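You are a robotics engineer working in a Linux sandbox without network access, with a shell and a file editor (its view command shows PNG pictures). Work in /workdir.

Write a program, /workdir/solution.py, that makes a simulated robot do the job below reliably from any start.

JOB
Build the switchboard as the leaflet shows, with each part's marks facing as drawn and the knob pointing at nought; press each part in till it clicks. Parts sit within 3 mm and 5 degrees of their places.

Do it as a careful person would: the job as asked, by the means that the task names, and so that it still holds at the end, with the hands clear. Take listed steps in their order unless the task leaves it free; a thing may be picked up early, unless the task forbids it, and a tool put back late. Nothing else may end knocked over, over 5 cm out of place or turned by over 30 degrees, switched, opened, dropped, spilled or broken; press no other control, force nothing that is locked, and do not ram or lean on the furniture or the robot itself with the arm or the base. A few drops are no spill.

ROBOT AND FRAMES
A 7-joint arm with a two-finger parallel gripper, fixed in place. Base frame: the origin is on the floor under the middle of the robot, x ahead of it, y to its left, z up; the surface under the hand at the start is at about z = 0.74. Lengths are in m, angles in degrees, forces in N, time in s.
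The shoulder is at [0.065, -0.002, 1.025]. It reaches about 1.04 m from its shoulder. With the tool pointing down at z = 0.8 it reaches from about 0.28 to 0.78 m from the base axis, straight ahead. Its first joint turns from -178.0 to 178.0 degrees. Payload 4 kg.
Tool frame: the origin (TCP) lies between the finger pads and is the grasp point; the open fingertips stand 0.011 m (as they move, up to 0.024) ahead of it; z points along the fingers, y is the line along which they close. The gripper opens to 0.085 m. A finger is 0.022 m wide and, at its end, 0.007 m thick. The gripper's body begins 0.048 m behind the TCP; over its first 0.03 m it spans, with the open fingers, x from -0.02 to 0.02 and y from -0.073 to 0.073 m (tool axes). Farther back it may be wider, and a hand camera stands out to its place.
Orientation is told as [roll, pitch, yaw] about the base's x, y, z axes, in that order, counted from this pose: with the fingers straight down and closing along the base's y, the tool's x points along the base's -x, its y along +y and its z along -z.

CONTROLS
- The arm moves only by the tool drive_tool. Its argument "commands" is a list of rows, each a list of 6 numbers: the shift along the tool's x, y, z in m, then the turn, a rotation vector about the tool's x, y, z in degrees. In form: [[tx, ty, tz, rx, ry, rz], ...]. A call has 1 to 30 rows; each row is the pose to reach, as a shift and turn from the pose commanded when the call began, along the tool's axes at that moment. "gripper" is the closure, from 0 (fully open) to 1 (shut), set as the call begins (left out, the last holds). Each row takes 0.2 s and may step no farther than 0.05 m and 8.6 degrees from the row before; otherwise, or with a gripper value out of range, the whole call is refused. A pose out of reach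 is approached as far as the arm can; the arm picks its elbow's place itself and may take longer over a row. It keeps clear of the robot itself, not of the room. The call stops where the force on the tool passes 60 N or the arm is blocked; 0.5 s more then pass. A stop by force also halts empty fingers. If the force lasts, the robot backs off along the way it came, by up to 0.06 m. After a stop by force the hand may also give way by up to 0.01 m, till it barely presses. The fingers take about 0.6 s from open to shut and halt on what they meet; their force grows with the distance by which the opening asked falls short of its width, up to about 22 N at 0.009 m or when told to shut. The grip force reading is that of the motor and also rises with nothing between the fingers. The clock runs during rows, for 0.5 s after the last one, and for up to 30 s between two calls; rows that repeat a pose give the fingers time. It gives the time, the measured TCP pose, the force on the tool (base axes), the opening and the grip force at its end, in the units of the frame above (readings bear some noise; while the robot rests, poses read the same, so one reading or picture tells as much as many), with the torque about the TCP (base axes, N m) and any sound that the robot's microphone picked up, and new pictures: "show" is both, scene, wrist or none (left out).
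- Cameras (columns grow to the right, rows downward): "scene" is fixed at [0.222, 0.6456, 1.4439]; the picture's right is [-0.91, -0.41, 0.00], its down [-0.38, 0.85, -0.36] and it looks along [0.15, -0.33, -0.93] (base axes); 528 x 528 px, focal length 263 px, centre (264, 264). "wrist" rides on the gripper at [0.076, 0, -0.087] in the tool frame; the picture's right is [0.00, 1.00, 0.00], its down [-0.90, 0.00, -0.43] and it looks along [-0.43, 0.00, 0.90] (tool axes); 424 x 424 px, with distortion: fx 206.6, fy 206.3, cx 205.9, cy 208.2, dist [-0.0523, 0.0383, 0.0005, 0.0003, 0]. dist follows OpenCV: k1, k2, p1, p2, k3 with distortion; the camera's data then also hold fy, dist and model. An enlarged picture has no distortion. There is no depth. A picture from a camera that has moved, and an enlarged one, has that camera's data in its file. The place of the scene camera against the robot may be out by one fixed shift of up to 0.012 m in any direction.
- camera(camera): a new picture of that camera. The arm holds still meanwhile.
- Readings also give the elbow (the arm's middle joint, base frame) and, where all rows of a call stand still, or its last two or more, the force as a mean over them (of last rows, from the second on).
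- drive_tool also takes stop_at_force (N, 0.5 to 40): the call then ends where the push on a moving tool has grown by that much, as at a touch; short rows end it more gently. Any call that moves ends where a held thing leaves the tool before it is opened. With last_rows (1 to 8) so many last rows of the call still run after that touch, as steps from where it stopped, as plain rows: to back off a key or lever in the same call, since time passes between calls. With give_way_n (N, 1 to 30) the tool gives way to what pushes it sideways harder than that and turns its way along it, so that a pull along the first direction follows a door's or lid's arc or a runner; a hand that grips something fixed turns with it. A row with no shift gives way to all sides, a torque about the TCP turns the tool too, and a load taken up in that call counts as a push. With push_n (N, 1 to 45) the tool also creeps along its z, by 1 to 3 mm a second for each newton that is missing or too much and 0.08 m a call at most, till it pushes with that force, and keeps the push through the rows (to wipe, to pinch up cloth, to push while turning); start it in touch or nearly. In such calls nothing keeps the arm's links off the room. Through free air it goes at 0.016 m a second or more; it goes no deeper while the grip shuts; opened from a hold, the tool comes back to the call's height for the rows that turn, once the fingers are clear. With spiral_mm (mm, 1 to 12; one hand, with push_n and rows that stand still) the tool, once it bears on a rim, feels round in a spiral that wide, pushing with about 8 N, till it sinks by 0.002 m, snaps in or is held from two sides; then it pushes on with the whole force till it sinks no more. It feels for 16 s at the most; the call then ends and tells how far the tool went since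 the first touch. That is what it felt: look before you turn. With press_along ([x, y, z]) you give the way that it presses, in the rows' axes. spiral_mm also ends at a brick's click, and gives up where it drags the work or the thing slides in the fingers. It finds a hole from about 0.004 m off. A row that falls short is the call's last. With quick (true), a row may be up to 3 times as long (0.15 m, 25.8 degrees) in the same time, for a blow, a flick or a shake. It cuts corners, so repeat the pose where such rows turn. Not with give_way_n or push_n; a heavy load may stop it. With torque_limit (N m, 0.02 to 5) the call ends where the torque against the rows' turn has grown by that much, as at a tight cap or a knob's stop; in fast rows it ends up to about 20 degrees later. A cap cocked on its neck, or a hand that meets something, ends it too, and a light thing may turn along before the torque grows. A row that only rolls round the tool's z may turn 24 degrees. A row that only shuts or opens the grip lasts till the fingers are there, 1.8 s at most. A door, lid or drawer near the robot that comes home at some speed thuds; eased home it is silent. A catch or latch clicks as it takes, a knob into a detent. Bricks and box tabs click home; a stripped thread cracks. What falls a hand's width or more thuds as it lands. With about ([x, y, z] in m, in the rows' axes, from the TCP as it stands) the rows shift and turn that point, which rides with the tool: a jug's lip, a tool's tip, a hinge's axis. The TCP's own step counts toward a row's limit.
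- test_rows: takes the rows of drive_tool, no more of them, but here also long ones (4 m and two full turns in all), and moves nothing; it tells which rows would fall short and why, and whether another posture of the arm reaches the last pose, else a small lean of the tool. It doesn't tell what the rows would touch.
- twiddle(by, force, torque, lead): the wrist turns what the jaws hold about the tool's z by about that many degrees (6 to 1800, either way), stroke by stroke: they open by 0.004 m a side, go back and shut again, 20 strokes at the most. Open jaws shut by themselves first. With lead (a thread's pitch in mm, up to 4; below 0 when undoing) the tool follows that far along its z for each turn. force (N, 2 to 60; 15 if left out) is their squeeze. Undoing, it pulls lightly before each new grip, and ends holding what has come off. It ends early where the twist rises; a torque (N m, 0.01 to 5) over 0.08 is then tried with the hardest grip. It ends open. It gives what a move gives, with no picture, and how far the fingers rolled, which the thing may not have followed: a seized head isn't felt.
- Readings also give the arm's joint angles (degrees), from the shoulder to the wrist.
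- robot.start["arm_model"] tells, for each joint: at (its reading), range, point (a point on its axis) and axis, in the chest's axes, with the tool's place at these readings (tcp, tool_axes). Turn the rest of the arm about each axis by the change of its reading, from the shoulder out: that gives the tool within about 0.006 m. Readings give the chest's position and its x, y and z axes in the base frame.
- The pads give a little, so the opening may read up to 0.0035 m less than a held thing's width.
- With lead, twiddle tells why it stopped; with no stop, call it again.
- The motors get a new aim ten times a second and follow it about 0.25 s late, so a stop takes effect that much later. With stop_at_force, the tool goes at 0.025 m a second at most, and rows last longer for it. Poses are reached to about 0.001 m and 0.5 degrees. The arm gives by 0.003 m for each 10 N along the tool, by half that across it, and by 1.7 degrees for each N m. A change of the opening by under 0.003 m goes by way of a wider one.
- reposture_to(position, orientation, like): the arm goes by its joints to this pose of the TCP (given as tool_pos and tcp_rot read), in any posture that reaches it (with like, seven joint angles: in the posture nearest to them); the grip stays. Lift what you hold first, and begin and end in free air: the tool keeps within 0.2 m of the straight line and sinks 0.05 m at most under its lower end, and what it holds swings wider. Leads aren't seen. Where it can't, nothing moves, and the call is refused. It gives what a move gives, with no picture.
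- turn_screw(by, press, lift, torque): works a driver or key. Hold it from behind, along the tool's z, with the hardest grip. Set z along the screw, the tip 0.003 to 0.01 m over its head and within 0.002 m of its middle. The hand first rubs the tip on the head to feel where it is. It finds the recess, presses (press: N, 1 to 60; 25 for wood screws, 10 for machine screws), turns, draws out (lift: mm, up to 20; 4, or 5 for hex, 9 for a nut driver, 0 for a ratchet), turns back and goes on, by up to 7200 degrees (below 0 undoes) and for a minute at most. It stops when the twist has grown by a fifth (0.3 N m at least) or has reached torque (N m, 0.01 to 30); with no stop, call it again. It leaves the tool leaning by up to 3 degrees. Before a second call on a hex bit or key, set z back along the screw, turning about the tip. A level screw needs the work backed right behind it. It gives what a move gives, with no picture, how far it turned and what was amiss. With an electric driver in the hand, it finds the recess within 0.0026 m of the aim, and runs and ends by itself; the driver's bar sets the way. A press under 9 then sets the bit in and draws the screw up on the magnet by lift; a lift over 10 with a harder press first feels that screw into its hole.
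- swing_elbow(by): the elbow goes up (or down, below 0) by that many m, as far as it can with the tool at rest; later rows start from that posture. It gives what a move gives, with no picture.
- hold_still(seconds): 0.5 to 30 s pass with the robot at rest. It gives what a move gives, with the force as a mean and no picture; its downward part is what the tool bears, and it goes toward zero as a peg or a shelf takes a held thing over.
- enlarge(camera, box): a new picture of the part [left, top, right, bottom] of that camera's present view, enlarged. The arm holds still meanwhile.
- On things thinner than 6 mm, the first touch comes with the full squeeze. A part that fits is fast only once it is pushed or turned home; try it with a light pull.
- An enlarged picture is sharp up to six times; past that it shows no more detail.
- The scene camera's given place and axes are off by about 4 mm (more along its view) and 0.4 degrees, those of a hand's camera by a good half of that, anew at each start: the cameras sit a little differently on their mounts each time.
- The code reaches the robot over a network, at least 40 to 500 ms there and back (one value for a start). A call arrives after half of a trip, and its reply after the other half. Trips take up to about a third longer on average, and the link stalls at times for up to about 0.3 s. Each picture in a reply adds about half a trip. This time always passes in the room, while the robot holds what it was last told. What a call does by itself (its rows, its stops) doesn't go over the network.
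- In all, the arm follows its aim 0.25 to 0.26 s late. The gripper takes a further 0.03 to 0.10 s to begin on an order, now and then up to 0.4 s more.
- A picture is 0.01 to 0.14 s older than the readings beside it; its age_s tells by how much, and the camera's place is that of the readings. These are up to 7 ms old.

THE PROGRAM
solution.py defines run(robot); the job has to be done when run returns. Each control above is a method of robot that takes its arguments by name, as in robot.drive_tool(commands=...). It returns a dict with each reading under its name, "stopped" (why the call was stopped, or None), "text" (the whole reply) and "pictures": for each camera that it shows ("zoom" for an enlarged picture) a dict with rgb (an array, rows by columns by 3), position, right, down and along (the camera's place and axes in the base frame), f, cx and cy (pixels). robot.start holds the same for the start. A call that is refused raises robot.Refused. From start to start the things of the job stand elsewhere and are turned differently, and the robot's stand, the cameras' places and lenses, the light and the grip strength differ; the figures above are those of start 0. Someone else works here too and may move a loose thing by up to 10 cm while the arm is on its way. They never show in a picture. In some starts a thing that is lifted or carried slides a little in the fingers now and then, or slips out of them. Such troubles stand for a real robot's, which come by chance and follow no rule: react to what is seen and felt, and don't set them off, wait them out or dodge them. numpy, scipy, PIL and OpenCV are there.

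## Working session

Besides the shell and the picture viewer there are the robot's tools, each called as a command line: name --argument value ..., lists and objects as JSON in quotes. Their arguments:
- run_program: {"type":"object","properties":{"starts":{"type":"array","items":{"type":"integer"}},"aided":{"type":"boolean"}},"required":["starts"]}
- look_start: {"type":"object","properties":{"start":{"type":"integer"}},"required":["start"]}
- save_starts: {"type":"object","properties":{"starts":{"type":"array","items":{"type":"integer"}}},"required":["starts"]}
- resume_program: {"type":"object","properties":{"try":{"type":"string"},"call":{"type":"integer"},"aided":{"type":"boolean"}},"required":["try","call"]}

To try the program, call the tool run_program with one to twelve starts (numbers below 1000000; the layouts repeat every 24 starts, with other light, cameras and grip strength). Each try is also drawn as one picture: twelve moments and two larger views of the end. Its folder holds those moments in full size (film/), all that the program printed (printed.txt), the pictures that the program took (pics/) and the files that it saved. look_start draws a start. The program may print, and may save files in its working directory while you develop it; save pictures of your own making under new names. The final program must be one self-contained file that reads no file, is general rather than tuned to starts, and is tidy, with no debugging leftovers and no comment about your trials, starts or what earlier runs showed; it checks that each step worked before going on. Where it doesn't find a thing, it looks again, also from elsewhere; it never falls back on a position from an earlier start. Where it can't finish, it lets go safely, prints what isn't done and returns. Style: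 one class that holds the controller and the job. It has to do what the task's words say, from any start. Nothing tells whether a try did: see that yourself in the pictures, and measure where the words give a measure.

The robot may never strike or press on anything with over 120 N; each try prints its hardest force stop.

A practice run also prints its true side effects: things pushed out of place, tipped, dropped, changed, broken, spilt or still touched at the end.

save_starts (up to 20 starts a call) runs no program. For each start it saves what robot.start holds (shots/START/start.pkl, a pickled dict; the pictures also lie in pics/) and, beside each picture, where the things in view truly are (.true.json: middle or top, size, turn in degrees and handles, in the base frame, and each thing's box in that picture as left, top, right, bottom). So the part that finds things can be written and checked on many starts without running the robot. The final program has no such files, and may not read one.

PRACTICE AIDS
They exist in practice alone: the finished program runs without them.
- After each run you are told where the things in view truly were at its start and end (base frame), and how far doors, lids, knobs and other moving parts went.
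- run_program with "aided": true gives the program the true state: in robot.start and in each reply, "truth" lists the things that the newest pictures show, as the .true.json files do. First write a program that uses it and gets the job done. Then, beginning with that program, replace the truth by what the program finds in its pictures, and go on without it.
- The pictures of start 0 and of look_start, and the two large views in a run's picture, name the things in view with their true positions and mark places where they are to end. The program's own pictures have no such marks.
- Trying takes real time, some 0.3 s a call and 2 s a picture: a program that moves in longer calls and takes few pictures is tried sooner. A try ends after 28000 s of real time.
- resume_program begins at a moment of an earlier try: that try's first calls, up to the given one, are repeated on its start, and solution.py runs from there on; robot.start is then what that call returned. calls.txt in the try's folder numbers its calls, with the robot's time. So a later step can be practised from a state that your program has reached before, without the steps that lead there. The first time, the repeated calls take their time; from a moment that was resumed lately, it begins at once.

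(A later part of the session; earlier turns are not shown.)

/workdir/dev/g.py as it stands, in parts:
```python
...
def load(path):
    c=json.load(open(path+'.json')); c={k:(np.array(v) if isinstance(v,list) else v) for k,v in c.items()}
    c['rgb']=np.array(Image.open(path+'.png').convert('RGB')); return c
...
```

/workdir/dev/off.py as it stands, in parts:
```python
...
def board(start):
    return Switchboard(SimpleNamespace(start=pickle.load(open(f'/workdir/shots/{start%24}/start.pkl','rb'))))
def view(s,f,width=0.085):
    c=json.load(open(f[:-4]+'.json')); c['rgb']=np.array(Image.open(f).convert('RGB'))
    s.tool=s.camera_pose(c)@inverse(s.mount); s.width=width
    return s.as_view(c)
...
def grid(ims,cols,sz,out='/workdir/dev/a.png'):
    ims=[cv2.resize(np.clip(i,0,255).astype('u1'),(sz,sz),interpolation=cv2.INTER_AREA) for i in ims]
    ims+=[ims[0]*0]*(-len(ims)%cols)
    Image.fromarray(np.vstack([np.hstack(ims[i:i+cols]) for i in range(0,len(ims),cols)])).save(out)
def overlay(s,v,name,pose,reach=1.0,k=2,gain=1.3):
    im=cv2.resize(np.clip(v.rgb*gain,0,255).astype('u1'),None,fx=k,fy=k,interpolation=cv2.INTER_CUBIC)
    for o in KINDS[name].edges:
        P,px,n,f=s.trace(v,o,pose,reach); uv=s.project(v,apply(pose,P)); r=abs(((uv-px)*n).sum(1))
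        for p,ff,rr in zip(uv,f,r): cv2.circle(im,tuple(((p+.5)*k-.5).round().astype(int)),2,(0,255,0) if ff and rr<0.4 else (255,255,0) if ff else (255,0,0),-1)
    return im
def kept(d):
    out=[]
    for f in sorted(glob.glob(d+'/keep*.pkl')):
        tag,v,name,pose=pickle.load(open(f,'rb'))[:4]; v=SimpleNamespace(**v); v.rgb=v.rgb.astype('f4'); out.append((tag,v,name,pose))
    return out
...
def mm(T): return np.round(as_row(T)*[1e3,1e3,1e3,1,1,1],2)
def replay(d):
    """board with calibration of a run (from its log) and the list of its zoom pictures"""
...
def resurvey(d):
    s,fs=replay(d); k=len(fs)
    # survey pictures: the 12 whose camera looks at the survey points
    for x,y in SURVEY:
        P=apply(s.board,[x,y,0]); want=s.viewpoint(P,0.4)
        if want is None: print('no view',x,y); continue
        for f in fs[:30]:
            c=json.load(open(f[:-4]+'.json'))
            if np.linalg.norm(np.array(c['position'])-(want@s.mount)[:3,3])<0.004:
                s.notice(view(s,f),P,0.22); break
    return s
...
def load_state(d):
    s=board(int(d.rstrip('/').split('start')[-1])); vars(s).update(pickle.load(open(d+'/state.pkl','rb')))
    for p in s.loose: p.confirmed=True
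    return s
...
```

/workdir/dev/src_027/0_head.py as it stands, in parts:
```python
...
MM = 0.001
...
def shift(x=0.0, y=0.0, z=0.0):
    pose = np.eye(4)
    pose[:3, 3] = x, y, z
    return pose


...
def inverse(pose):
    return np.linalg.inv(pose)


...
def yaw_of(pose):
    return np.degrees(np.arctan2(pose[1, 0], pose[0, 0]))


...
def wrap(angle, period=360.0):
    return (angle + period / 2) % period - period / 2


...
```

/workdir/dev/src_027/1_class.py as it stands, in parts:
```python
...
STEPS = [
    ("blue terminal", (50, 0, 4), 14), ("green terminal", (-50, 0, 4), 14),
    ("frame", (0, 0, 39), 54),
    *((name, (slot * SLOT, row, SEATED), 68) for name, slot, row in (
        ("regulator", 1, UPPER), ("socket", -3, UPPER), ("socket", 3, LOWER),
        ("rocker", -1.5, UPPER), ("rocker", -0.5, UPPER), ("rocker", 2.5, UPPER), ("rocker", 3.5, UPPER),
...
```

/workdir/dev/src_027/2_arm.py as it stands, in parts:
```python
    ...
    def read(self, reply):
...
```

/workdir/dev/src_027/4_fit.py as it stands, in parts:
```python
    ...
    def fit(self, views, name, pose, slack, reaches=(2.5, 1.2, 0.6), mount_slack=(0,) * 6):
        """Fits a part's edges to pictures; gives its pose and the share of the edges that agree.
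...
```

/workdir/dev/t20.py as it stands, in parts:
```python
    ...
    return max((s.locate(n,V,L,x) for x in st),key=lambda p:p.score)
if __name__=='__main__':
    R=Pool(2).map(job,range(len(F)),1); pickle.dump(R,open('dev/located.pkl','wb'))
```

```bash
cd /workdir; python3 dev/ls.py runs/027_start71 runs/027_start68 runs/027_start66 runs/027_start70 | cut -c1-200
```

```text
== runs/027_start71
box [645.2 -100.3 739.8 0.0 0.0 -89.8
  weak [('indica', 0.55)] 19
 stage [  0.75 -12.5   -2.6  -11.72] blue terminal 0 0.014
    stage [ -7.62   0.75  | INJECTED blue terminal 8 14
    stage [ -7.62   0.75  | LOST 149 [87.2 -106.7 117.5 -148.4 -89.0 -15.3] []
    stage [ -7.62   0.75  | EXAMINE blue terminal 1.61 [47.9 -34.2 11.9 -4.0 128.3 -118.7] case004
    stage [ -7.62   0.75  | RESCUE blue terminal [-15.19   0.56   0.81  20.98  -0.35  -4.8 ] [-43.11   0.46   0.76  13.33   0.     0.  ] 0.048 0.06 [ 0. -1.  0.]
    stage [ -7.62   0.75  | EXAMINE blue terminal 1.64 [214.6 -247.9 7.2 -33.1 -117.5 105.8] case007
    stage [ -7.62   0.75  | RESCUE blue terminal [ -43.8     0.43    0.81 -165.47    3.6   -21.23] [-45.39   0.45   0.76  75.6   53.27 -13.68] 0.048 0.06 [ 0.  -0.3  0.9]
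   blue terminal 304 | INJECTED blue terminal 8 12
   blue terminal 304 | LOST 320 [66.7 -14.9 115.8 -179.8 -3.3 0.0] []
   blue terminal 304 | EXAMINE blue terminal 1.49 [77.7 -38.2 10.6 -90.0 -27.3 26.3] case012
   blue terminal 304 | RESCUE blue terminal [-15.68   0.6    0.81  49.91 -13.55  11.71] [-45.18   0.45   0.76  75.39  53.22 -13.87] 0.048 0.06 [ 0.  -0.3  0.9]
   blue terminal 304 | INJECTED blue terminal 16 16
   blue terminal 304 | LOST 389 [218.0 -268.2 108.8 -64.2 -111.4 -33.3] ['thud']
   blue terminal 397 | INJECTED blue terminal 10 16
   blue terminal 397 | LOST 414 [96.8 -36.3 115.2 179.9 4.4 -0.2] ['thud']
   blue terminal 397 | EXAMINE blue terminal 1.5 [117.7 -90.6 14.7 169.7 56.0 1.9] case017
   blue terminal 397 | RESCUE blue terminal [ -23.6     0.54    0.81 -119.67   -1.78    0.12] [-43.23   0.45   0.77 -46.56  -0.    -0.  ] 0.048 0.06 [ 0.  0. -1.]
   blue terminal 397 | EXAMINE blue terminal 1.63 [210.4 -254.0 14.9 -126.2 125.7 -5.1] case020
   blue terminal 397 | RESCUE blue terminal [-46.04   0.48   0.81 -43.81  17.52  19.84] [-45.81   0.45   0.76  76.03  58.22 -14.49] 0.048 0.06 [ 0. -1.  0.]
   blue terminal 397 | INJECTED blue terminal 25 32
   blue terminal 397 | LOST 545 [218.5 -272.7 109.1 -72.6 -108.1 -37.6] ['thud', 'thud']
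   blue terminal 397 | EXAMINE blue terminal 1.76 [240.2 -339.6 8.6 94.2 22.8 18.6] case023
   blue terminal 397 | RESCUE blue terminal [-61.65   0.42   0.79  87.43  51.31  -0.91] [-47.22   0.46   0.77  47.44 -18.41  16.91] 0.048 0.06 [0.  0.3 0.9]
   blue terminal 397 | INJECTED blue terminal 18 18
   blue terminal 397 | LOST 609 [240.1 -270.0 111.0 113.4 113.5 -25.2] ['thud', 'thud']
   blue terminal 618 | grip [-0.4 -0.3 0.1 0.0 -0.1 0.1] -0.0139
   blue terminal 637 | INJECTED blue terminal 7 10
   blue terminal 637 | LOST 654 [55.3 -7.2 115.3 179.9 0.3 -0.2] ['thud', 'thud']
   blue terminal 637 | EXAMINE blue terminal 1.54 [62.6 -47.2 14.4 -105.5 21.3 -17.2] case030
   blue terminal 637 | RESCUE blue terminal [-16.86   0.57   0.81  -6.59  -0.78   2.09] [-43.04   0.45   0.76 -16.75  -4.32 -14.36] 0.048 0.06 [ 0. -1.  0.]
   blue terminal 637 | down [-0.5 -2.9 -0.8 -0.1 0.1 0.0]
   blue terminal 637 | EXAMINE blue terminal 1.68 [203.1 -258.4 8.8 57.9 95.3 87.9] case033
   blue terminal 637 | RESCUE blue terminal [-44.37   0.48   0.81 -15.6    7.73  19.51] [-45.18   0.45   0.76  75.39  53.22 -13.87] 0.048 0.06 [0.  0.3 0.9]
   blue terminal 637 | INJECTED blue terminal 22 26
   blue terminal 637 | LOST 781 [216.7 -269.3 109.2 -67.7 -111.8 -33.5] ['thud', 'thud']
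   blue terminal 637 | EXAMINE blue terminal 1.68 [221.6 -289.1 14.6 41.8 -173.7 -0.5] case036
   blue terminal 637 | RESCUE blue terminal [-42.92   0.45   0.81  70.49 -27.28  11.03] [-51.2    0.45   0.76  81.42  59.33  -8.95] 0.048 0.06 [0. 1. 0.]
   blue terminal 637 | EXAMINE blue terminal 1.71 [245.5 -293.2 7.2 27.9 -109.1 -112.4] case039
   blue terminal 637 | RESCUE blue terminal [-44.53   0.46   0.8   73.78 -27.03   8.18] [-50.7    0.45   0.76  80.92  59.25  -9.47] 0.048 0.06 [0. 0. 1.]
   blue terminal 917 | INJECTED blue terminal 14 14
   blue terminal 917 | LOST 934 [49.5 0.2 115.3 -179.9 0.0 -0.2] ['thud', 'thud']
   blue terminal 917 | EXAMINE blue terminal -0.199 [-197.1 -95.7 -3.1 -0.7 -0.3 81.0] case045
   blue terminal 917 | EXAMINE blue terminal -0.191 [-197.1 -97.0 -3.1 -0.0 -0.4 -99.6] case047
   blue terminal 917 | STUCK the blue terminal was not found
  picks 5 spirals 0
== runs/027_start68
box [597.8 385.0 739.8 0.0 0.0 -45.9
  weak [('frame', 0.59), ('knob', 0.55)] 18
   blue terminal 175 | pre [0.0 0.0 0.0 0.0 0.0 0.0] 0
 stage [  0.77  -7.07  -1.48 -11.91] frame 0 0.0285
    stage [ 49.17   0.77  | pre [-2.0 -1.0 0.0 0.0 0.0 -0.2] 0.489
 stage [  0.77  -7.18  -1.5  -11.91] frame 0 0.0285
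    stage [ 49.19   0.77  | pre [-2.4 -1.0 0.0 0.0 0.0 -0.2] 0.449
    stage [ 49.19   0.77  | EXAMINE frame 1.83 [-268.4 153.4 2.4 -0.4 2.0 178.2] case012
    stage [ 49.19   0.77  | RESCUE frame [ 48.84   0.81   0.81  -6.45  -3.5  -28.49] [ 26.32   0.66   0.82 -12.21  -6.35 -29.32] 0.0285 0.0405 [0. 0. 1.]
    stage [ 49.19   0.77  | down [-0.2 -0.2 2.9 -0.1 -0.2 -0.1]
   socket 497 1 | MISS stopped in row 1: the held thing left the tool; the commanded pose is now the measured one -0.360 -0.002 0.000 -0.099 0.020 -23.347 joints allow a turn about the too
  picks 7 spirals 2
== runs/027_start66
box [597.5 385.7 740.0 0.0 0.0 -44.9
  weak [] 19
 stage [  0.72 -27.87  -1.87  -3.54] frame 0 0.0285
    stage [ 51.35   0.72  | INJECTED frame 11 12
    stage [ 51.35   0.72  | LOST 192 [18.0 -108.9 111.2 -172.8 -46.5 -6.1] ['snap']
   regulator 226 0.762 | hand [0.0 0.4 -2.9 -0.0 0.0 -0.1] 0.981
   socket 261 0.925 | INJECTED socket 11 14
   socket 261 0.925 | LOST 281 [-76.0 36.7 123.2 2.0 179.8 -0.0] ['snap']
   socket 261 0.925 | EXAMINE socket 1.01 [-101.9 33.6 50.0 1.6 -0.4 -3.3] case014
   socket 261 0.925 | RESCUE socket [44.59  0.68  0.87 -2.8  -0.41 -1.55] [74.2   0.61  0.77  0.87  0.   -0.  ] 0.0444 0.0564 [0. 0. 1.]
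   socket 355 1 | hand [0.0 -0.6 -6.4 0.0 0.0 0.9] 1
 stage [  0.75 -16.49  -3.41 -11.51] socket 0 0.0444
   socket 413 1 | touch [0.1 -0.1 -1.5 -0.0 -0.1 -0.2] ['snap']
   socket 413 1 | touch [0.1 -0.1 -1.5 -0.0 -0.1 -0.2] ['snap']
   rocker 441 1 | MISS stopped in row 5: the held thing left the tool; the commanded pose is now the measured one 0.001 -0.001 -0.000 0.200 0.100 0.097 joints allow a turn about the tool's
   rocker 441 1 | LOST 458 [-77.0 -227.5 123.2 -121.7 -132.2 0.0] ['snap']
   rocker 441 1 | EXAMINE rocker 1.37 [-77.3 -230.2 10.9 73.0 -66.8 76.6] case025
   rocker 441 1 | RESCUE rocker [ 40.67   0.4    0.81 -78.38  -2.29   0.39] [ 51.11   0.45   0.76 -36.04   0.     0.  ] 0.039 0.051 [1. 0. 0.]
   rocker 441 1 | EXAMINE rocker 1.42 [-171.4 -199.5 9.0 105.2 -27.2 117.1] case028
   rocker 441 1 | RESCUE rocker [  46.2     0.42    0.8  -118.98   33.76  -19.65] [ 51.93   0.44   0.78 -66.85 -41.38 -17.69] 0.0446 0.0566 [0. 0. 1.]
   rocker 441 1 | INJECTED rocker 22 22
   rocker 441 1 | LOST 577 [-160.6 -215.8 121.0 -151.3 -40.6 -62.5] ['snap']
   rocker 441 1 | EXAMINE rocker 1.38 [-8.5 -224.8 11.8 -83.1 55.9 84.6] case031
   rocker 441 1 | RESCUE rocker [ 3.2410e+01  4.4000e-01  8.1000e-01 -1.4646e+02 -1.0000e-02 -2.2600e+00] [ 48.24   0.45   0.76 -63.16   0.     0.  ] 0.04 0.052 [-1.  0.  0.]
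   rocker 441 1 | down [-1.8 0.2 -0.3 0.3 -0.1 -0.1]
   rocker 441 1 | EXAMINE rocker 1.4 [-127.8 -197.6 9.6 20.3 -82.5 24.1] case034
   rocker 441 1 | RESCUE rocker [ 55.92   0.43   0.8  108.26 -37.52 -11.2 ] [48.86  0.44  0.78 86.21 44.9  -2.97] 0.0446 0.0566 [0. 0. 1.]
   rocker 441 1 | grip [-0.3 0.1 0.5 0.0 -0.1 0.1] -0.0446
   rocker 441 1 | CAUGHT None ['snap']
   rocker 441 1 | EXAMINE rocker 1.44 [-197.4 -171.7 10.0 21.4 -83.1 24.8] case037
   rocker 441 1 | RESCUE rocker [  57.2     0.49    0.81 -162.36    4.51    2.38] [ 76.22   0.47   0.77 -61.15   0.     0.  ] 0.039 0.051 [1. 0. 0.]
   rocker 441 1 | down [1.6 -0.2 -0.8 -0.1 0.2 -0.1]
   rocker 441 1 | REFUSED it found no way there; nothing moved
   rocker 441 1 | EXAMINE rocker 1.35 [-366.7 -243.3 9.7 21.7 80.6 -22.8] case040
   rocker 441 1 | RESCUE rocker [  73.51    0.43    0.8  -146.87   19.62  -32.26] [ 79.26   0.49   0.78 -64.18 -40.51 -19.6 ] 0.0446 0.0566 [0. 0. 1.]
   rocker 441 1 | INJECTED rocker 24 26
   rocker 441 1 | LOST 838 [-381.6 -250.5 120.7 -128.4 -74.3 -53.6] ['snap']
   rocker 441 1 | REFUSED it found no way there; nothing moved
   rocker 441 1 | EXAMINE rocker 0.848 [-433.9 -234.1 36.8 -37.9 174.7 8.9] case043
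   rocker 441 1 | RESCUE rocker [ 78.19   0.52   0.81  83.56  41.77 -10.62] [ 86.43   0.53   0.77  78.65 -44.12   8.86] 0.04 0.052 [-1.  0.  0.]
   rocker 441 1 | REFUSED it found no way there; nothing moved
   rocker 441 1 | EXAMINE rocker 1.4 [-458.5 -254.7 9.8 -22.1 85.1 24.4] case046
   rocker 441 1 | RESCUE rocker [79.2   0.52  0.8  86.03 41.87 -3.73] [ 88.45   0.54   0.78  76.63 -43.78  10.41] 0.0446 0.0566 [0. 0. 1.]
   rocker 1.09e+03 0.814 | touch [0.3 -0.6 -1.4 -0.3 -0.1 0.1] ['snap']
   rocker 1.09e+03 0.814 | touch [0.3 -0.6 -1.4 -0.3 -0.1 0.1] ['snap']
   rocker 1.12e+03 0.965 | INJECTED rocker 38 38
   rocker 1.12e+03 0.965 | LOST 1.14e+03 [33.7 -37.7 122.3 -179.9 -0.0 0.2] ['snap']
   rocker 1.12e+03 0.965 | EXAMINE rocker 0.712 [34.3 -38.6 25.6 2.5 -0.9 -179.6] case059
   rocker 1.12e+03 0.965 | RESCUE rocker [ 32.74   0.63   0.86 -77.24  -1.68   0.24] [  6.81   0.6    0.79 -51.74   0.     0.  ] 0.0446 0.0566 [0. 0. 1.]
   rocker 1.12e+03 0.965 | down [-0.1 0.1 1.7 0.1 -0.2 -0.1]
   usb 1.27e+03 0.989 | touch [0.3 -0.1 -1.7 -0.0 -0.2 -0.2] ['snap']
   usb 1.27e+03 0.989 | touch [0.3 -0.1 -1.7 -0.0 -0.2 -0.2] ['snap']
 stage [  0.73 -70.33 -15.07  -5.38] bell push 20 0.022
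   fuse carrier 1.42e+03 | touch [-0.5 -0.1 -5.1 -0.3 0.1 0.0] ['snap']
 stage [  0.81  22.23   9.08 -22.22] cover 0 0.032
    stage [ 27.11   0.81  | MISS stopped in row 5: the held thing left the tool; the commanded pose is now the measured one -0.000 0.000 -0.000 0.010 -0.000 0.203 joints allow a turn about the tool'
    stage [ 27.11   0.81  | LOST 1.5e+03 [143.3 121.6 111.4 -109.5 -117.8 -23.1] ['snap']
 stage [  0.82  22.66   9.25 -22.15] cover 0 0.032
   cover 1.54e+03 0.809 | DONE
  picks 22 spirals 1
== runs/027_start70
box [526.6 456.1 739.3 0.0 0.0 -45.0
  weak [('fuse c', 0.61)] 19
   blue terminal 133 | INJECTED blue terminal 2 6
   blue terminal 133 | LOST 153 [47.1 -29.8 111.5 -117.4 -132.5 -4.0] []
   blue terminal 133 | EXAMINE blue terminal 1.63 [30.7 -104.6 10.0 10.8 127.8 113.2] case004
   blue terminal 133 | RESCUE blue terminal [41.32  0.55  0.81 -7.49 -2.96 -7.97] [ 13.07   0.6    0.77   1.93   0.51 -14.99] 0.048 0.06 [0. 1. 0.]
   blue terminal 133 | INJECTED blue terminal 11 12
   blue terminal 133 | LOST 224 [310.7 -143.2 111.8 -148.4 -86.0 -19.6] []
   blue terminal 133 | EXAMINE blue terminal 1.67 [300.5 -132.9 8.6 54.5 96.8 91.7] case007
   blue terminal 133 | RESCUE blue terminal [14.63  0.62  0.81 63.9   4.05  2.9 ] [13.77  0.62  0.77 31.24 -0.   -0.  ] 0.016 0.028 [0. 1. 0.]
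   blue terminal 133 | down [0.4 2.2 0.6 0.0 -0.2 -0.0]
   blue terminal 133 | EXAMINE blue terminal 1.69 [306.7 -135.0 7.1 -69.5 71.7 -69.6] case010
   blue terminal 133 | RESCUE blue terminal [ 11.4    0.62   0.81 -57.99  14.16   8.6 ] [ 14.39   0.6    0.76 -59.39 -47.34 -28.01] 0.048 0.06 [ 0.  -0.3  0.9]
   green terminal 390 | INJECTED green terminal 11 14
   green terminal 390 | LOST 409 [-53.2 -1.5 114.0 2.4 179.8 -0.2] ['snap']
   green terminal 390 | EXAMINE green terminal 0.606 [-65.0 -8.2 9.3 2.1 0.2 168.8] case017
   green terminal 390 | RESCUE green terminal [  49.97    0.65    0.82 -106.18    1.41   -0.14] [ 13.1    0.61   0.76 -58.1    0.     0.  ] 0.014 0.026 [0. 0. 1.]
   green terminal 390 | down [-0.3 -0.3 2.0 0.0 -0.1 0.1]
   green terminal 493 | INJECTED green terminal 0 16
   green terminal 493 | LOST 510 [300.8 -124.3 115.5 179.9 0.1 -0.3] ['snap', 'thud']
   green terminal 516 | INJECTED green terminal 9 16
   green terminal 516 | LOST 536 [32.8 -6.7 115.4 179.9 0.3 -0.2] ['snap', 'thud']
   green terminal 516 | EXAMINE green terminal 1.54 [78.6 -24.6 13.1 -2.4 132.2 -121.2] case024
   green terminal 516 | RESCUE green terminal [ 36.95   0.62   0.82 -80.44   1.38  -4.84] [ 13.19   0.61   0.77 -28.18   0.     0.  ] 0.016 0.028 [ 0. -1.  0.]
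   green terminal 516 | INJECTED green terminal 4 10
   green terminal 516 | LOST 607 [242.8 -89.8 116.7 -175.4 -31.6 0.6] ['snap', 'thud']
   green terminal 516 | EXAMINE green terminal 1.7 [157.5 -36.0 8.2 -69.6 -72.8 68.5] case027
   green terminal 516 | RESCUE green terminal [ 30.69   0.64   0.81 -74.11  -2.11  -1.64] [ 19.21   0.61   0.76 -34.2    0.     0.  ] 0.048 0.06 [ 0. -1.  0.]
   green terminal 516 | INJECTED green terminal 4 6
   green terminal 516 | LOST 676 [258.0 -103.8 110.7 -173.8 -46.2 0.1] ['snap', 'thud']
   green terminal 516 | EXAMINE green terminal 1.73 [234.4 -73.3 10.1 -54.1 -98.6 86.4] case030
   green terminal 516 | RESCUE green terminal [ 24.21   0.6    0.81 142.42 -12.78 -18.  ] [ 18.32   0.6    0.76  56.68  45.96 -30.21] 0.048 0.06 [ 0.  -0.3  0.9]
   green terminal 516 | INJECTED green terminal 7 26
   green terminal 516 | LOST 747 [229.1 -84.4 112.2 -13.0 177.3 1.7] ['snap', 'thud', 'thud']
   green terminal 757 | blocked [0.5 -0.1 -5.1 0.1 -0.1 -0.1]
 stage [  0.76  -9.02  -1.88 -11.85] frame 0 0.0285
    stage [ 58.25   0.76  | INJECTED frame 0 12
    stage [ 58.25   0.76  | LOST 823 [-155.3 82.5 112.0 -114.1 -127.1 -12.0] ['snap']
 stage [  0.76  -7.4   -1.55 -11.9 ] frame 0 0.0285
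   frame 868 1 | pre [-0.8 0.0 0.0 0.0 0.0 0.1] 0.573
   rocker 1.07e+03 0.98 | touch [0.1 0.3 -1.7 0.0 0.1 -0.1] ['snap']
   rocker 1.07e+03 0.98 | touch [0.1 0.3 -1.7 0.0 0.1 -0.1] ['snap']
   rocker 1.1e+03 1 | touch [0.1 0.2 -1.4 -0.1 0.1 -0.0] ['snap']
   rocker 1.1e+03 1 | touch [0.1 0.2 -1.4 -0.1 0.1 -0.0] ['snap']
 stage [  0.82 -29.92 -11.97 -20.8 ] indicator 0 0.0446
   fuse module 1.33e+03 | touch [0.7 0.0 -1.3 0.0 -0.1 0.1] ['snap']
   fuse module 1.33e+03 | touch [0.7 0.0 -1.3 0.0 -0.1 0.1] ['snap']
 stage [  0.63 -79.23  11.79   2.24] fuse carrier 0 0.03
   fuse carrier 1.41e+03 | touch [0.2 -0.9 -1.7 -0.7 -0.1 -0.2] ['snap']
 stage [  0.75  17.49   3.61 -11.45] cover 0 0.032
   cover 1.52e+03 0.748 | DONE
  picks 24 spirals 3
```

```bash
cd /workdir && grep -n -B3 -A6 "blocked" runs/027_start70/log.txt | cut -c1-150; cat > dev/t.py <<'E'
exec(open('dev/off.py').read())
ims=[]
s=load_state('runs/027_start68'); K=kept('runs/027_start68')
for i,(tag,v,n,p) in enumerate(K):
    if n=='frame' and tag=='pre': print(i,mm(p)); ims.append(overlay(s,v,n,p))
print([mm(p.pose) for p in s.loose if p.name=='frame'])
ims=ims[:2]
s=load_state('runs/027_start70'); K=kept('runs/027_start70')
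idx=[i for i,(tag,v,n,p) in enumerate(K) if n=='green terminal' and tag=='pre']
for i in (idx[-2],idx[-2]+1): tag,v,n,p=K[i]; print(i,tag,mm(inverse(s.board)@p)); ims.append(overlay(s,v,n,p))
grid(ims,2,640)
E
python3 dev/t.py
```

```text
78-  round
79-green terminal 757 0.74 [28.8   0.57  0.77 47.89  0.    0.  ]
80-  pre [0.1 0.2 0.0 0.0 0.0 -0.1] 0.985
81:  blocked [0.5 -0.1 -5.1 0.1 -0.1 -0.1]
82-  round
83-green terminal 776 0.875 [28.82  0.57  0.77 47.95  0.    0.  ]
84-  pre [-0.0 0.1 0.0 0.0 0.0 -0.1] 0.985
85-  grip [0.3 -0.3 -0.1 -0.0 0.2 0.1] -0.0002
86-  hand [-0.0 0.1 -0.5 0.0 -0.0 -0.0] 0.951
87-  touch [-0.1 -0.2 0.0 0.0 0.1 -0.2] ['snap']
7 [523.86 686.03 739.84   0.     0.   131.92]
9 [524.38 685.62 739.84   0.     0.   131.9 ]
12 [599.76 384.4  784.84   0.     0.   103.45]
[array([522.78, 685.47, 739.84,   0.  ,   0.  , 132.09])]
24 pre [ 152.65 -101.94    0.      0.      0.    121.67]
25 round [ 152.32 -101.61    0.      0.      0.     45.  ]
```

View /workdir/dev/a.png

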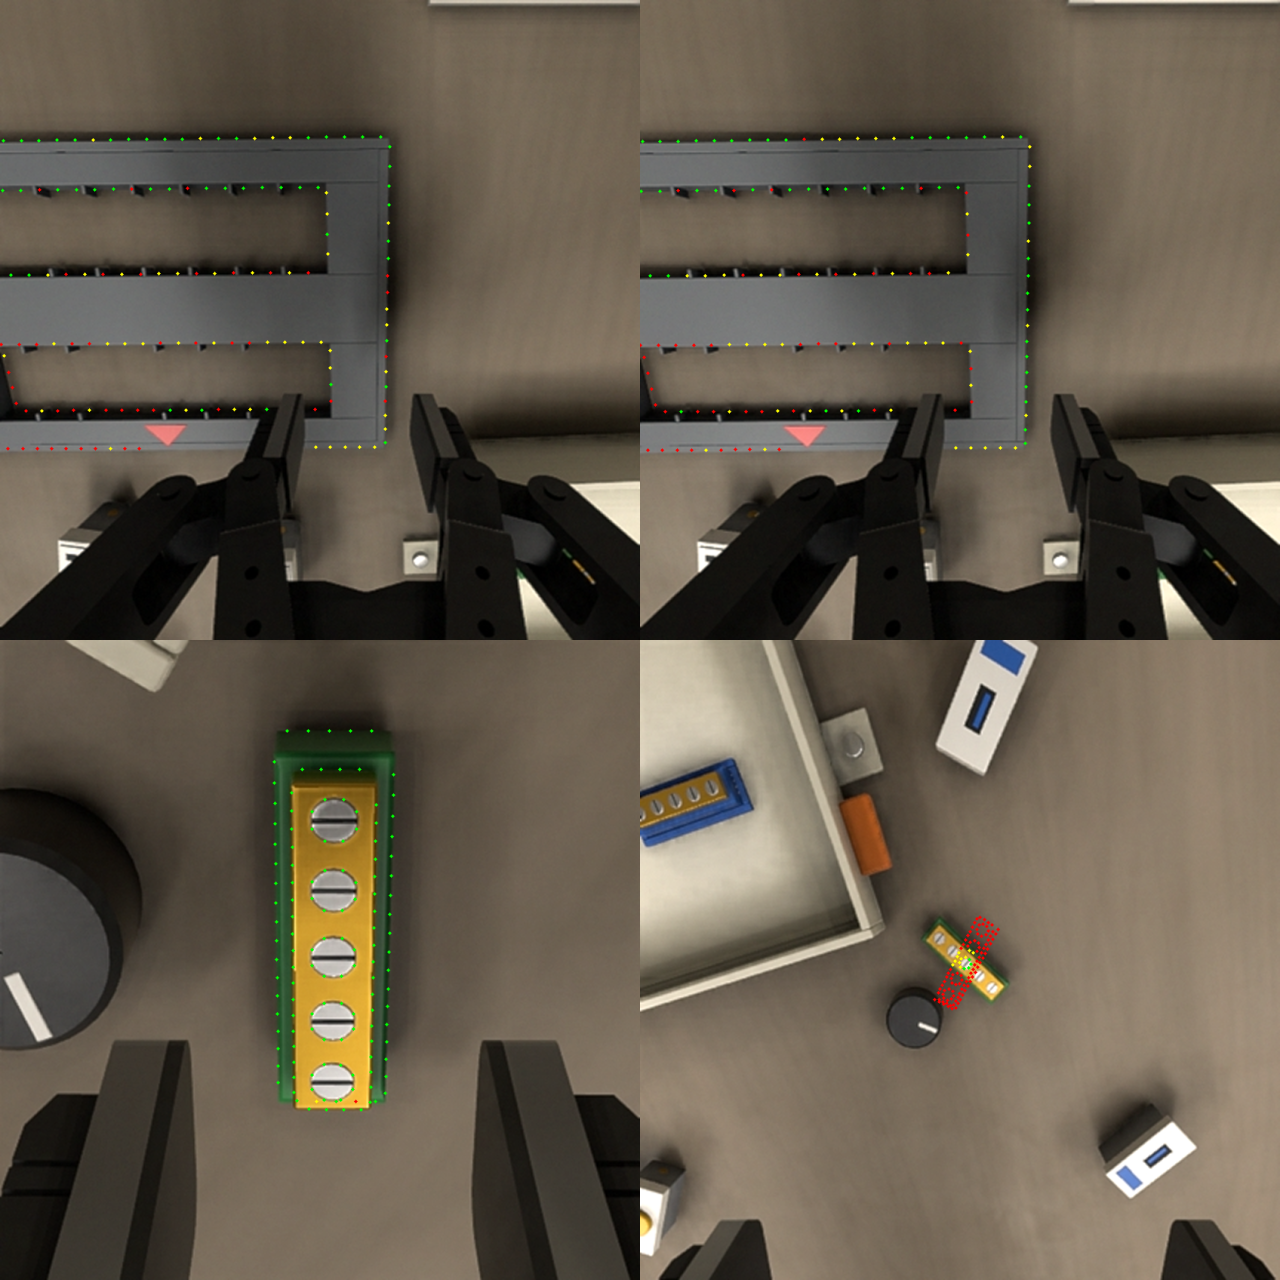

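```bash
cd /workdir && grep -H "^box" runs/02[1-7]_*/log.txt | sed 's/.log.txt//; s/runs.//'; python3 - <<'E'
exec(open('dev/off.py').read())
s,fs=replay('runs/027_start68')
s.mount_error=np.eye(4)
V=[view(s,f) for f in fs[:8]]
s=s; st=load_state('runs/027_start68')
for v in V: v.pose=v.told@st.mount_error
grid([overlay(s,v,'box',st.board,1.0) for v in V[:8]],4,400)
E
```

```text
021_start25:box [645.1 -50.3 740.0 0.0 0.0 -90.0] [1.5 -1.5 6.0 -0.0 0.0 -0.2]
021_start26:box [644.6 -50.2 739.8 -0.0 -0.0 -90.1] [-1.0 0.5 2.4 -0.1 -0.1 0.0]
021_start28:box [644.8 -150.3 739.4 0.0 0.0 -89.9] [-2.1 -2.3 -1.7 -0.0 -0.2 -0.1]
021_start30:box [644.9 -100.7 739.3 -0.0 -0.0 -90.1] [-0.8 -0.1 1.4 -0.1 -0.2 0.3]
021_start32:box [645.5 -0.3 740.0 0.0 0.0 -90.0] [0.5 3.8 1.6 0.0 -0.1 0.2]
021_start33:box [645.2 -100.4 739.9 0.0 0.0 -90.0] [-0.8 0.4 -1.4 -0.1 0.0 0.0]
021_start35:box [695.3 -100.3 740.5 -0.0 -0.0 -90.2] [0.7 -1.5 -5.6 0.1 -0.2 0.1]
021_start37:box [644.9 -0.3 740.0 -0.0 -0.0 -90.2] [1.8 1.0 -0.8 -0.2 -0.1 0.0]
022_start28:box [644.8 -150.5 739.4 -0.0 -0.0 -90.1] [-2.0 -2.5 -1.9 -0.0 -0.2 0.1]
022_start36:box [644.6 -200.3 740.2 0.0 0.0 -89.9] [-1.2 -0.2 0.6 -0.1 -0.0 -0.0]
022_start51:box [644.4 -150.4 739.9 -0.0 -0.0 -90.2] [0.5 1.4 0.4 0.2 0.0 0.3]
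023_start38:box [644.7 0.6 739.7 -0.0 -0.0 -90.0] [1.0 3.1 -0.1 0.2 -0.0 -0.2]
023_start39:box [645.2 -50.4 740.1 -0.0 -0.0 -90.2] [-0.8 0.0 -2.7 0.1 -0.0 0.2]
023_start40:box [645.1 -50.4 739.8 0.0 0.0 -89.6] [1.3 1.1 6.1 0.1 0.2 -0.4]
023_start41:box [645.2 -50.2 740.1 0.0 0.0 -89.9] [1.7 0.9 -2.3 -0.1 0.2 0.2]
023_start42:box [597.9 385.5 740.1 0.0 0.0 -44.9] [-0.9 0.6 0.6 -0.2 0.2 -0.0]
023_start43:box [645.0 -100.1 739.4 0.0 0.0 -89.8] [1.0 1.2 -4.7 0.2 -0.2 -0.2]
023_start44:box [597.2 385.5 739.9 0.0 0.0 -44.5] [-2.2 2.0 1.3 0.2 0.3 -0.1]
023_start45:box [644.8 -50.2 739.8 0.0 0.0 -89.7] [-0.5 -3.0 3.5 -0.1 0.0 -0.2]
023_start49:box [645.0 -50.0 740.2 0.0 0.0 -89.8] [-0.5 -0.0 -1.0 -0.1 0.1 -0.2]
023_start50:box [645.3 -50.2 739.7 0.0 0.0 -89.9] [0.8 -1.0 0.1 0.1 0.3 0.1]
023_start54:box [644.9 -100.5 739.8 0.0 0.0 -89.6] [1.1 -0.3 -2.5 0.2 0.1 -0.3]
023_start56:box [645.1 0.2 740.3 0.0 0.0 -89.6] [-3.2 0.8 1.2 -0.1 0.5 -0.2]
024_start39:box [645.1 -50.4 739.9 -0.0 -0.0 -90.2] [-1.3 -0.2 -2.6 0.0 0.0 0.3]
024_start40:box [645.0 -50.4 740.1 0.0 0.0 -89.7] [1.0 0.9 5.6 -0.0 0.3 -0.3]
024_start49:box [645.0 -50.1 739.7 0.0 0.0 -89.9] [-0.0 0.4 -0.5 0.0 -0.0 -0.1]
024_start56:box [645.2 0.4 740.2 0.0 0.0 -89.7] [-2.6 1.2 1.2 -0.0 0.4 -0.2]
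027_start66:box [597.5 385.7 740.0 0.0 0.0 -44.9] [-0.2 -0.2 0.2 -0.2 0.4 0.2]
027_start68:box [597.8 385.0 739.8 0.0 0.0 -45.9] [-1.0 -1.4 -4.8 0.2 -0.6 0.6]
027_start70:box [526.6 456.1 739.3 0.0 0.0 -45.0] [-1.0 2.1 0.1 -0.2 0.1 -0.1]
027_start71:box [645.2 -100.3 739.8 0.0 0.0 -89.8] [-1.6 -0.2 -0.6 -0.1 0.1 -0.1]
```

View /workdir/dev/a.png

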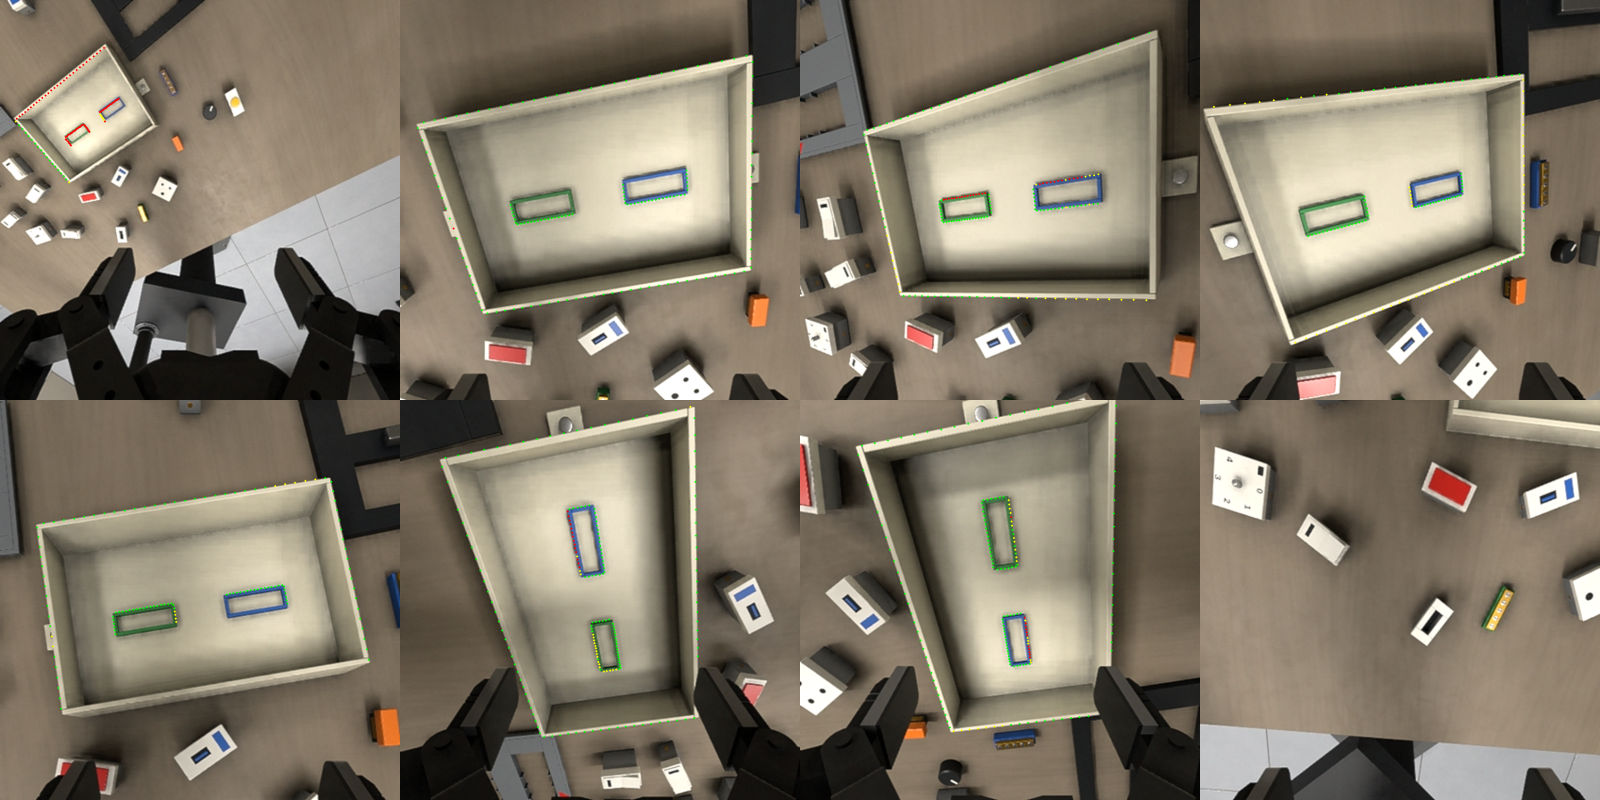

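```bash
cd /workdir && cat > dev/t22.py <<'E'
exec(open('dev/off.py').read())
from multiprocessing import Pool
def job(d):
    st=load_state(d); s,fs=replay(d); s.mount_error=np.eye(4)
    V=[]
    for f in fs[:10]:
        c=json.load(open(f[:-4]+'.json')); 
        p=np.array(c['position']); a=np.array(c['along']); hit=p+a*(0.77-p[2])/a[2]
        if np.linalg.norm(hit[:2]-st.board[:2,3])<0.13 and p[2]<1.12 and len(V)<6: V.append(view(s,f))
    out=d[5:]+' n%d '%len(V); nominal=45*round(yaw_of(st.board)/45)
    slack=(0.01,0.01,0.002,0,0,3); ms=(3*MM,)*3+(0.4,)*3
    s.mount_error=st.mount_error; pose=st.board; out+='%.2f'%(yaw_of(pose)-nominal)
    for reaches in ((2.5,1,0.6),(2.5,1.5,1,0.6)):
        pose,share=s.fit(V,'box',pose,slack,reaches,ms); out+=' | %.2f %.2f %s'%(yaw_of(pose)-nominal,share,mm(s.mount_error).round(1))
    return out
if __name__=='__main__':
    print('\n'.join(Pool(2).map(job,[d[:-10] for d in sorted(glob.glob('runs/02[37]_*/state.pkl'))],1)))
E
python3 dev/t22.py
```

```text
023_start38 n6 -0.01 | -0.00 0.85 [ 1.   3.1 -0.1  0.2 -0.  -0.2] | -0.00 0.85 [ 1.   3.1 -0.1  0.2 -0.  -0.2]
023_start39 n6 -0.16 | -0.16 0.86 [-0.8  0.  -2.7  0.1 -0.   0.2] | -0.17 0.86 [-0.8  0.  -2.7  0.1 -0.   0.2]
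023_start40 n6 0.38 | 0.39 0.87 [ 1.3  1.1  6.1  0.1  0.2 -0.4] | 0.39 0.87 [ 1.3  1.1  6.1  0.1  0.2 -0.4]
023_start41 n6 0.14 | 0.13 0.87 [ 1.7  1.  -2.3 -0.1  0.2  0.2] | 0.13 0.87 [ 1.7  1.  -2.3 -0.1  0.2  0.2]
023_start42 n6 0.09 | 0.09 0.88 [-0.9  0.6  0.6 -0.2  0.2 -0. ] | 0.09 0.88 [-0.9  0.6  0.6 -0.2  0.2 -0. ]
023_start43 n6 0.19 | 0.19 0.90 [ 1.   1.2 -4.7  0.2 -0.2 -0.2] | 0.19 0.90 [ 1.   1.2 -4.7  0.2 -0.2 -0.2]
023_start44 n6 0.49 | 0.50 0.91 [-2.2  2.   1.3  0.2  0.3 -0.1] | 0.50 0.91 [-2.2  2.   1.3  0.2  0.3 -0.1]
023_start45 n6 0.28 | 0.29 0.89 [-0.5 -3.   3.5 -0.1  0.  -0.2] | 0.29 0.89 [-0.5 -3.   3.5 -0.1  0.  -0.2]
023_start49 n6 0.19 | 0.19 0.90 [-0.5 -0.  -1.  -0.1  0.1 -0.2] | 0.19 0.90 [-0.5 -0.  -1.  -0.1  0.1 -0.2]
023_start50 n6 0.08 | 0.08 0.89 [ 0.8 -1.   0.   0.1  0.3  0.1] | 0.08 0.89 [ 0.8 -1.   0.   0.1  0.3  0.1]
023_start54 n6 0.42 | 0.43 0.90 [ 1.1 -0.3 -2.5  0.2  0.1 -0.3] | 0.43 0.90 [ 1.1 -0.3 -2.5  0.2  0.1 -0.3]
023_start56 n6 0.37 | 0.39 0.83 [-3.2  0.8  1.2 -0.1  0.5 -0.2] | 0.39 0.83 [-3.2  0.8  1.2 -0.1  0.5 -0.2]
027_start66 n6 0.07 | 0.07 0.89 [-0.2 -0.2  0.2 -0.2  0.4  0.2] | 0.08 0.89 [-0.2 -0.2  0.2 -0.2  0.4  0.2]
027_start68 n6 -0.90 | -0.91 0.91 [-1.  -1.4 -4.8  0.2 -0.6  0.6] | -0.91 0.91 [-1.  -1.4 -4.8  0.2 -0.6  0.6]
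027_start70 n6 0.00 | 0.01 0.88 [-1.   2.1  0.1 -0.2  0.1 -0.1] | 0.01 0.88 [-1.   2.1  0.1 -0.2  0.1 -0.1]
027_start71 n6 0.21 | 0.22 0.90 [-1.6 -0.2 -0.6 -0.1  0.1 -0.1] | 0.22 0.90 [-1.6 -0.2 -0.6 -0.1  0.1 -0.1]
```

```bash
cd /workdir && cat > dev/t22.py <<'E'
exec(open('dev/off.py').read())
from multiprocessing import Pool
S=[(0.4,0.4,0.4),(0.03,0.03,0.03),(0.015,0.015,0.015),(0.008,)*3,(0.03,0.03,0.008),(0.4,0.4,0),(0.015,0.015,0)]
def job(d):
    st=load_state(d); s,fs=replay(d); s.mount_error=np.eye(4)
    V=[]
    for f in fs[:10]:
        c=json.load(open(f[:-4]+'.json')); 
        p=np.array(c['position']); a=np.array(c['along']); hit=p+a*(0.77-p[2])/a[2]
        if np.linalg.norm(hit[:2]-st.board[:2,3])<0.13 and p[2]<1.12 and len(V)<6: V.append(view(s,f))
    nominal=45*round(yaw_of(st.board)/45); out=[]
    for r in S:
        s.mount_error=np.eye(4)
        pose,share=s.fit(V,'box',st.board,(0.01,0.01,0.002,0,0,3),(8,4,2.5,1,0.6),(3*MM,)*3+r)
        xy=wrap(pose[:2,3]/MM,5) if nominal==-90 else [np.nan]*2
        out.append([yaw_of(pose)-nominal,*xy,pose[2,3]/MM-740,share])
    return out
if __name__=='__main__':
    R=np.array(Pool(2).map(job,[d[:-10] for d in sorted(glob.glob('runs/02[1237]_*/state.pkl'))],1))
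    for i,r in enumerate(S): print(r,'mean',np.nanmean(R[:,i],0).round(2),'sd',np.nanstd(R[:,i],0).round(2),'max',np.nanmax(abs(R[:,i]),0).round(2))
E
time python3 dev/t22.py
```

```text
(0.4, 0.4, 0.4) mean [ 0.05 -0.01 -0.26 -0.13  0.89] sd [0.26 0.27 0.27 0.3  0.02] max [0.89 0.62 0.72 0.66 0.92]
(0.03, 0.03, 0.03) mean [ 0.04 -0.01 -0.26 -0.13  0.89] sd [0.24 0.27 0.27 0.3  0.02] max [0.89 0.62 0.72 0.67 0.92]
(0.015, 0.015, 0.015) mean [ 0.03 -0.01 -0.26 -0.13  0.89] sd [0.24 0.27 0.26 0.3  0.02] max [0.89 0.62 0.72 0.66 0.92]
(0.008, 0.008, 0.008) mean [ 0.06 -0.01 -0.26 -0.13  0.89] sd [0.16 0.27 0.26 0.3  0.02] max [0.37 0.62 0.72 0.67 0.92]
(0.03, 0.03, 0.008) mean [ 0.02 -0.01 -0.26 -0.13  0.89] sd [0.24 0.27 0.26 0.3  0.02] max [0.89 0.62 0.72 0.66 0.92]
(0.4, 0.4, 0) mean [ 0.04 -0.01 -0.26 -0.13  0.89] sd [0.16 0.27 0.26 0.3  0.02] max [0.37 0.6  0.69 0.67 0.92]
(0.015, 0.015, 0) mean [ 0.04 -0.01 -0.26 -0.13  0.89] sd [0.16 0.27 0.26 0.3  0.02] max [0.36 0.6  0.68 0.67 0.92]
real	0m20.256s
user	0m39.465s
sys	0m0.225s
```

```bash
cd /workdir && cat > dev/t23.py <<'E'
exec(open('dev/off.py').read())
ims=[]
for d in sorted(glob.glob('runs/02[2347]_*/state.pkl')):
    d=d[:-10]; fs=sorted(glob.glob(d+'/keep*.pkl')); tag,v,name,pose=pickle.load(open(fs[-1],'rb'))[:4]
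    if tag!='DONE': continue
    v=SimpleNamespace(**v); v.rgb=v.rgb.astype('f4'); s=load_state(d); out=[]; im=None
    for name,place,h in STEPS[3:]:
        seat=s.board@shift(*MM*np.array(place))
        p,share=s.fit([v],name,seat,(2*MM,2*MM,0,0,0,3),(2.5,1.2,0.6)); e=mm(inverse(seat)@p)
        out.append('%s %.0f/%.1f/%.0f'%(name[:2],share*100,np.hypot(*e[:2]),e[5]))
    print(d[5:],' '.join(out)); ims.append(v.rgb*1.1)
grid(ims[-4:],2,600)
E
python3 dev/t23.py
```

```text
022_start28 re 80/0.7/-0 so 81/0.4/0 so 76/0.6/-0 ro 97/0.4/0 ro 97/0.4/0 ro 97/1.0/-0 ro 76/0.6/0 ro 82/1.0/-0 us 68/0.7/0 us 75/0.1/-0 be 83/0.1/0 in 48/0.2/-0 fu 54/0.4/0 fu 50/2.1/0 kn 100/0.5/-1 co 74/0.8/0
022_start51 re 86/0.4/-0 so 81/0.2/-0 so 76/0.3/-0 ro 95/0.4/0 ro 98/0.4/1 ro 100/0.6/-0 ro 76/0.3/-0 ro 82/0.7/-0 us 69/0.4/0 us 75/0.3/-0 be 80/0.3/0 in 44/0.1/-0 fu 55/0.2/-0 fu 81/0.7/-0 kn 100/0.3/-1 co 57/0.7/-0
023_start38 re 86/0.5/-0 so 100/0.3/0 so 76/0.5/-0 ro 98/0.4/1 ro 70/0.3/0 ro 97/0.8/-0 ro 76/0.5/-0 ro 80/1.2/-0 us 68/0.7/0 us 66/1.0/0 be 80/0.1/0 in 64/0.4/0 fu 35/1.7/-0 fu 50/0.3/1 kn 100/0.2/-2 co 68/0.4/0
023_start39 re 96/0.2/-0 so 100/0.1/-0 so 76/0.2/0 ro 100/0.4/0 ro 72/0.4/1 ro 95/0.6/-0 ro 76/0.1/-0 ro 80/0.7/0 us 68/0.3/0 us 65/0.2/-0 be 84/0.4/1 in 48/0.2/1 fu 38/0.2/-0 fu 50/0.6/0 kn 100/0.2/-2 co 67/0.6/-0
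023_start40 re 86/0.2/1 so 81/0.3/0 so 76/0.1/0 ro 100/0.4/0 ro 74/0.3/1 ro 91/0.8/-0 ro 76/0.3/0 ro 74/0.7/0 us 69/0.1/0 us 68/0.1/0 be 83/0.3/0 in 53/0.2/0 fu 53/1.9/1 fu 50/0.4/1 kn 97/0.2/-1 co 64/0.6/0
023_start41 re 90/0.4/0 so 81/0.4/0 so 76/0.4/-0 ro 98/0.6/1 ro 69/0.5/1 ro 100/0.5/-0 ro 76/0.2/-0 ro 80/0.8/-1 us 73/0.6/-1 us 72/0.6/-0 be 83/0.7/0 in 49/0.7/0 fu 54/0.5/0 fu 79/0.5/1 kn 99/0.4/0 co 66/0.4/-0
023_start43 re 84/0.3/0 so 81/0.1/-0 so 76/0.3/-0 ro 97/0.7/0 ro 73/0.7/1 ro 95/0.7/0 ro 76/0.4/0 ro 80/0.9/-0 us 65/0.4/1 us 73/0.4/1 be 83/0.3/0 in 47/0.2/0 fu 41/0.3/0 fu 50/0.9/-0 kn 100/0.1/-0 co 67/0.5/0
023_start45 re 91/0.2/0 so 81/0.0/0 so 76/0.2/0 ro 97/0.6/1 ro 66/0.6/1 ro 97/0.5/0 ro 76/0.1/0 ro 75/0.7/0 us 67/0.3/0 us 65/0.2/1 be 82/0.5/0 in 44/0.2/0 fu 41/0.2/0 fu 52/0.7/0 kn 98/0.3/-0 co 68/0.4/-0
023_start50 re 80/0.4/-0 so 81/0.3/0 so 76/0.5/-0 ro 94/0.5/1 ro 74/0.5/-0 ro 97/0.6/0 ro 76/0.4/-0 ro 65/0.6/-0 us 68/0.6/0 us 68/0.5/-0 be 75/0.6/0 in 46/0.4/0 fu 53/0.3/0 fu 52/0.9/0 kn 98/0.4/0 co 64/0.5/0
023_start54 re 85/0.1/0 so 81/0.3/0 so 76/0.2/-0 ro 97/0.8/1 ro 67/0.7/1 ro 100/0.4/-0 ro 76/0.2/-0 ro 77/0.6/-1 us 68/0.4/0 us 59/0.6/0 be 80/0.6/1 in 38/0.9/5 fu 50/0.2/0 fu 52/0.8/1 kn 100/0.1/-1 co 61/0.3/0
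024_start39 re 86/0.3/0 so 100/0.3/0 so 76/0.1/0 ro 100/0.7/0 ro 70/0.6/1 ro 94/0.5/-0 ro 76/0.1/-0 ro 77/0.6/-0 us 68/0.1/-0 us 68/0.3/0 be 82/0.7/0 in 67/0.4/0 fu 34/1.9/0 fu 50/0.3/-0 kn 98/0.1/-1 co 68/0.4/0
024_start40 re 81/0.1/0 so 81/0.0/0 so 76/0.3/-0 ro 100/0.3/0 ro 74/0.2/1 ro 91/0.7/0 ro 76/0.3/0 ro 80/1.0/-1 us 70/0.2/-0 us 67/0.2/-0 be 83/0.3/0 in 61/0.4/0 fu 48/0.2/0 fu 50/2.4/1 kn 97/0.3/-1 co 62/0.5/0
024_start49 re 88/0.5/0 so 100/0.3/0 so 76/0.5/0 ro 98/0.2/0 ro 71/0.1/0 ro 95/0.8/-0 ro 76/0.4/-0 ro 75/0.9/0 us 73/0.4/-0 us 70/0.4/-0 be 84/0.3/0 in 75/0.3/-0 fu 53/0.1/1 fu 52/0.4/0 kn 100/0.4/0 co 65/0.7/0
027_start66 re 85/0.3/-0 so 81/0.2/0 so 76/0.0/-0 ro 97/0.7/1 ro 70/0.7/1 ro 97/0.5/-0 ro 76/0.2/0 ro 78/0.7/-0 us 68/0.3/1 us 69/0.2/-1 be 80/0.6/0 in 48/0.3/0 fu 53/0.3/-0 fu 74/0.6/1 kn 100/0.0/-2 co 71/0.4/-0
027_start70 re 86/0.4/0 so 100/0.2/0 so 76/0.3/-0 ro 97/0.4/0 ro 67/0.4/1 ro 98/0.6/0 ro 76/0.3/-0 ro 77/0.6/-0 us 71/0.2/1 us 71/0.1/0 be 84/0.5/0 in 70/0.1/0 fu 34/1.8/0 fu 50/0.4/0 kn 100/0.3/0 co 68/0.2/0
```

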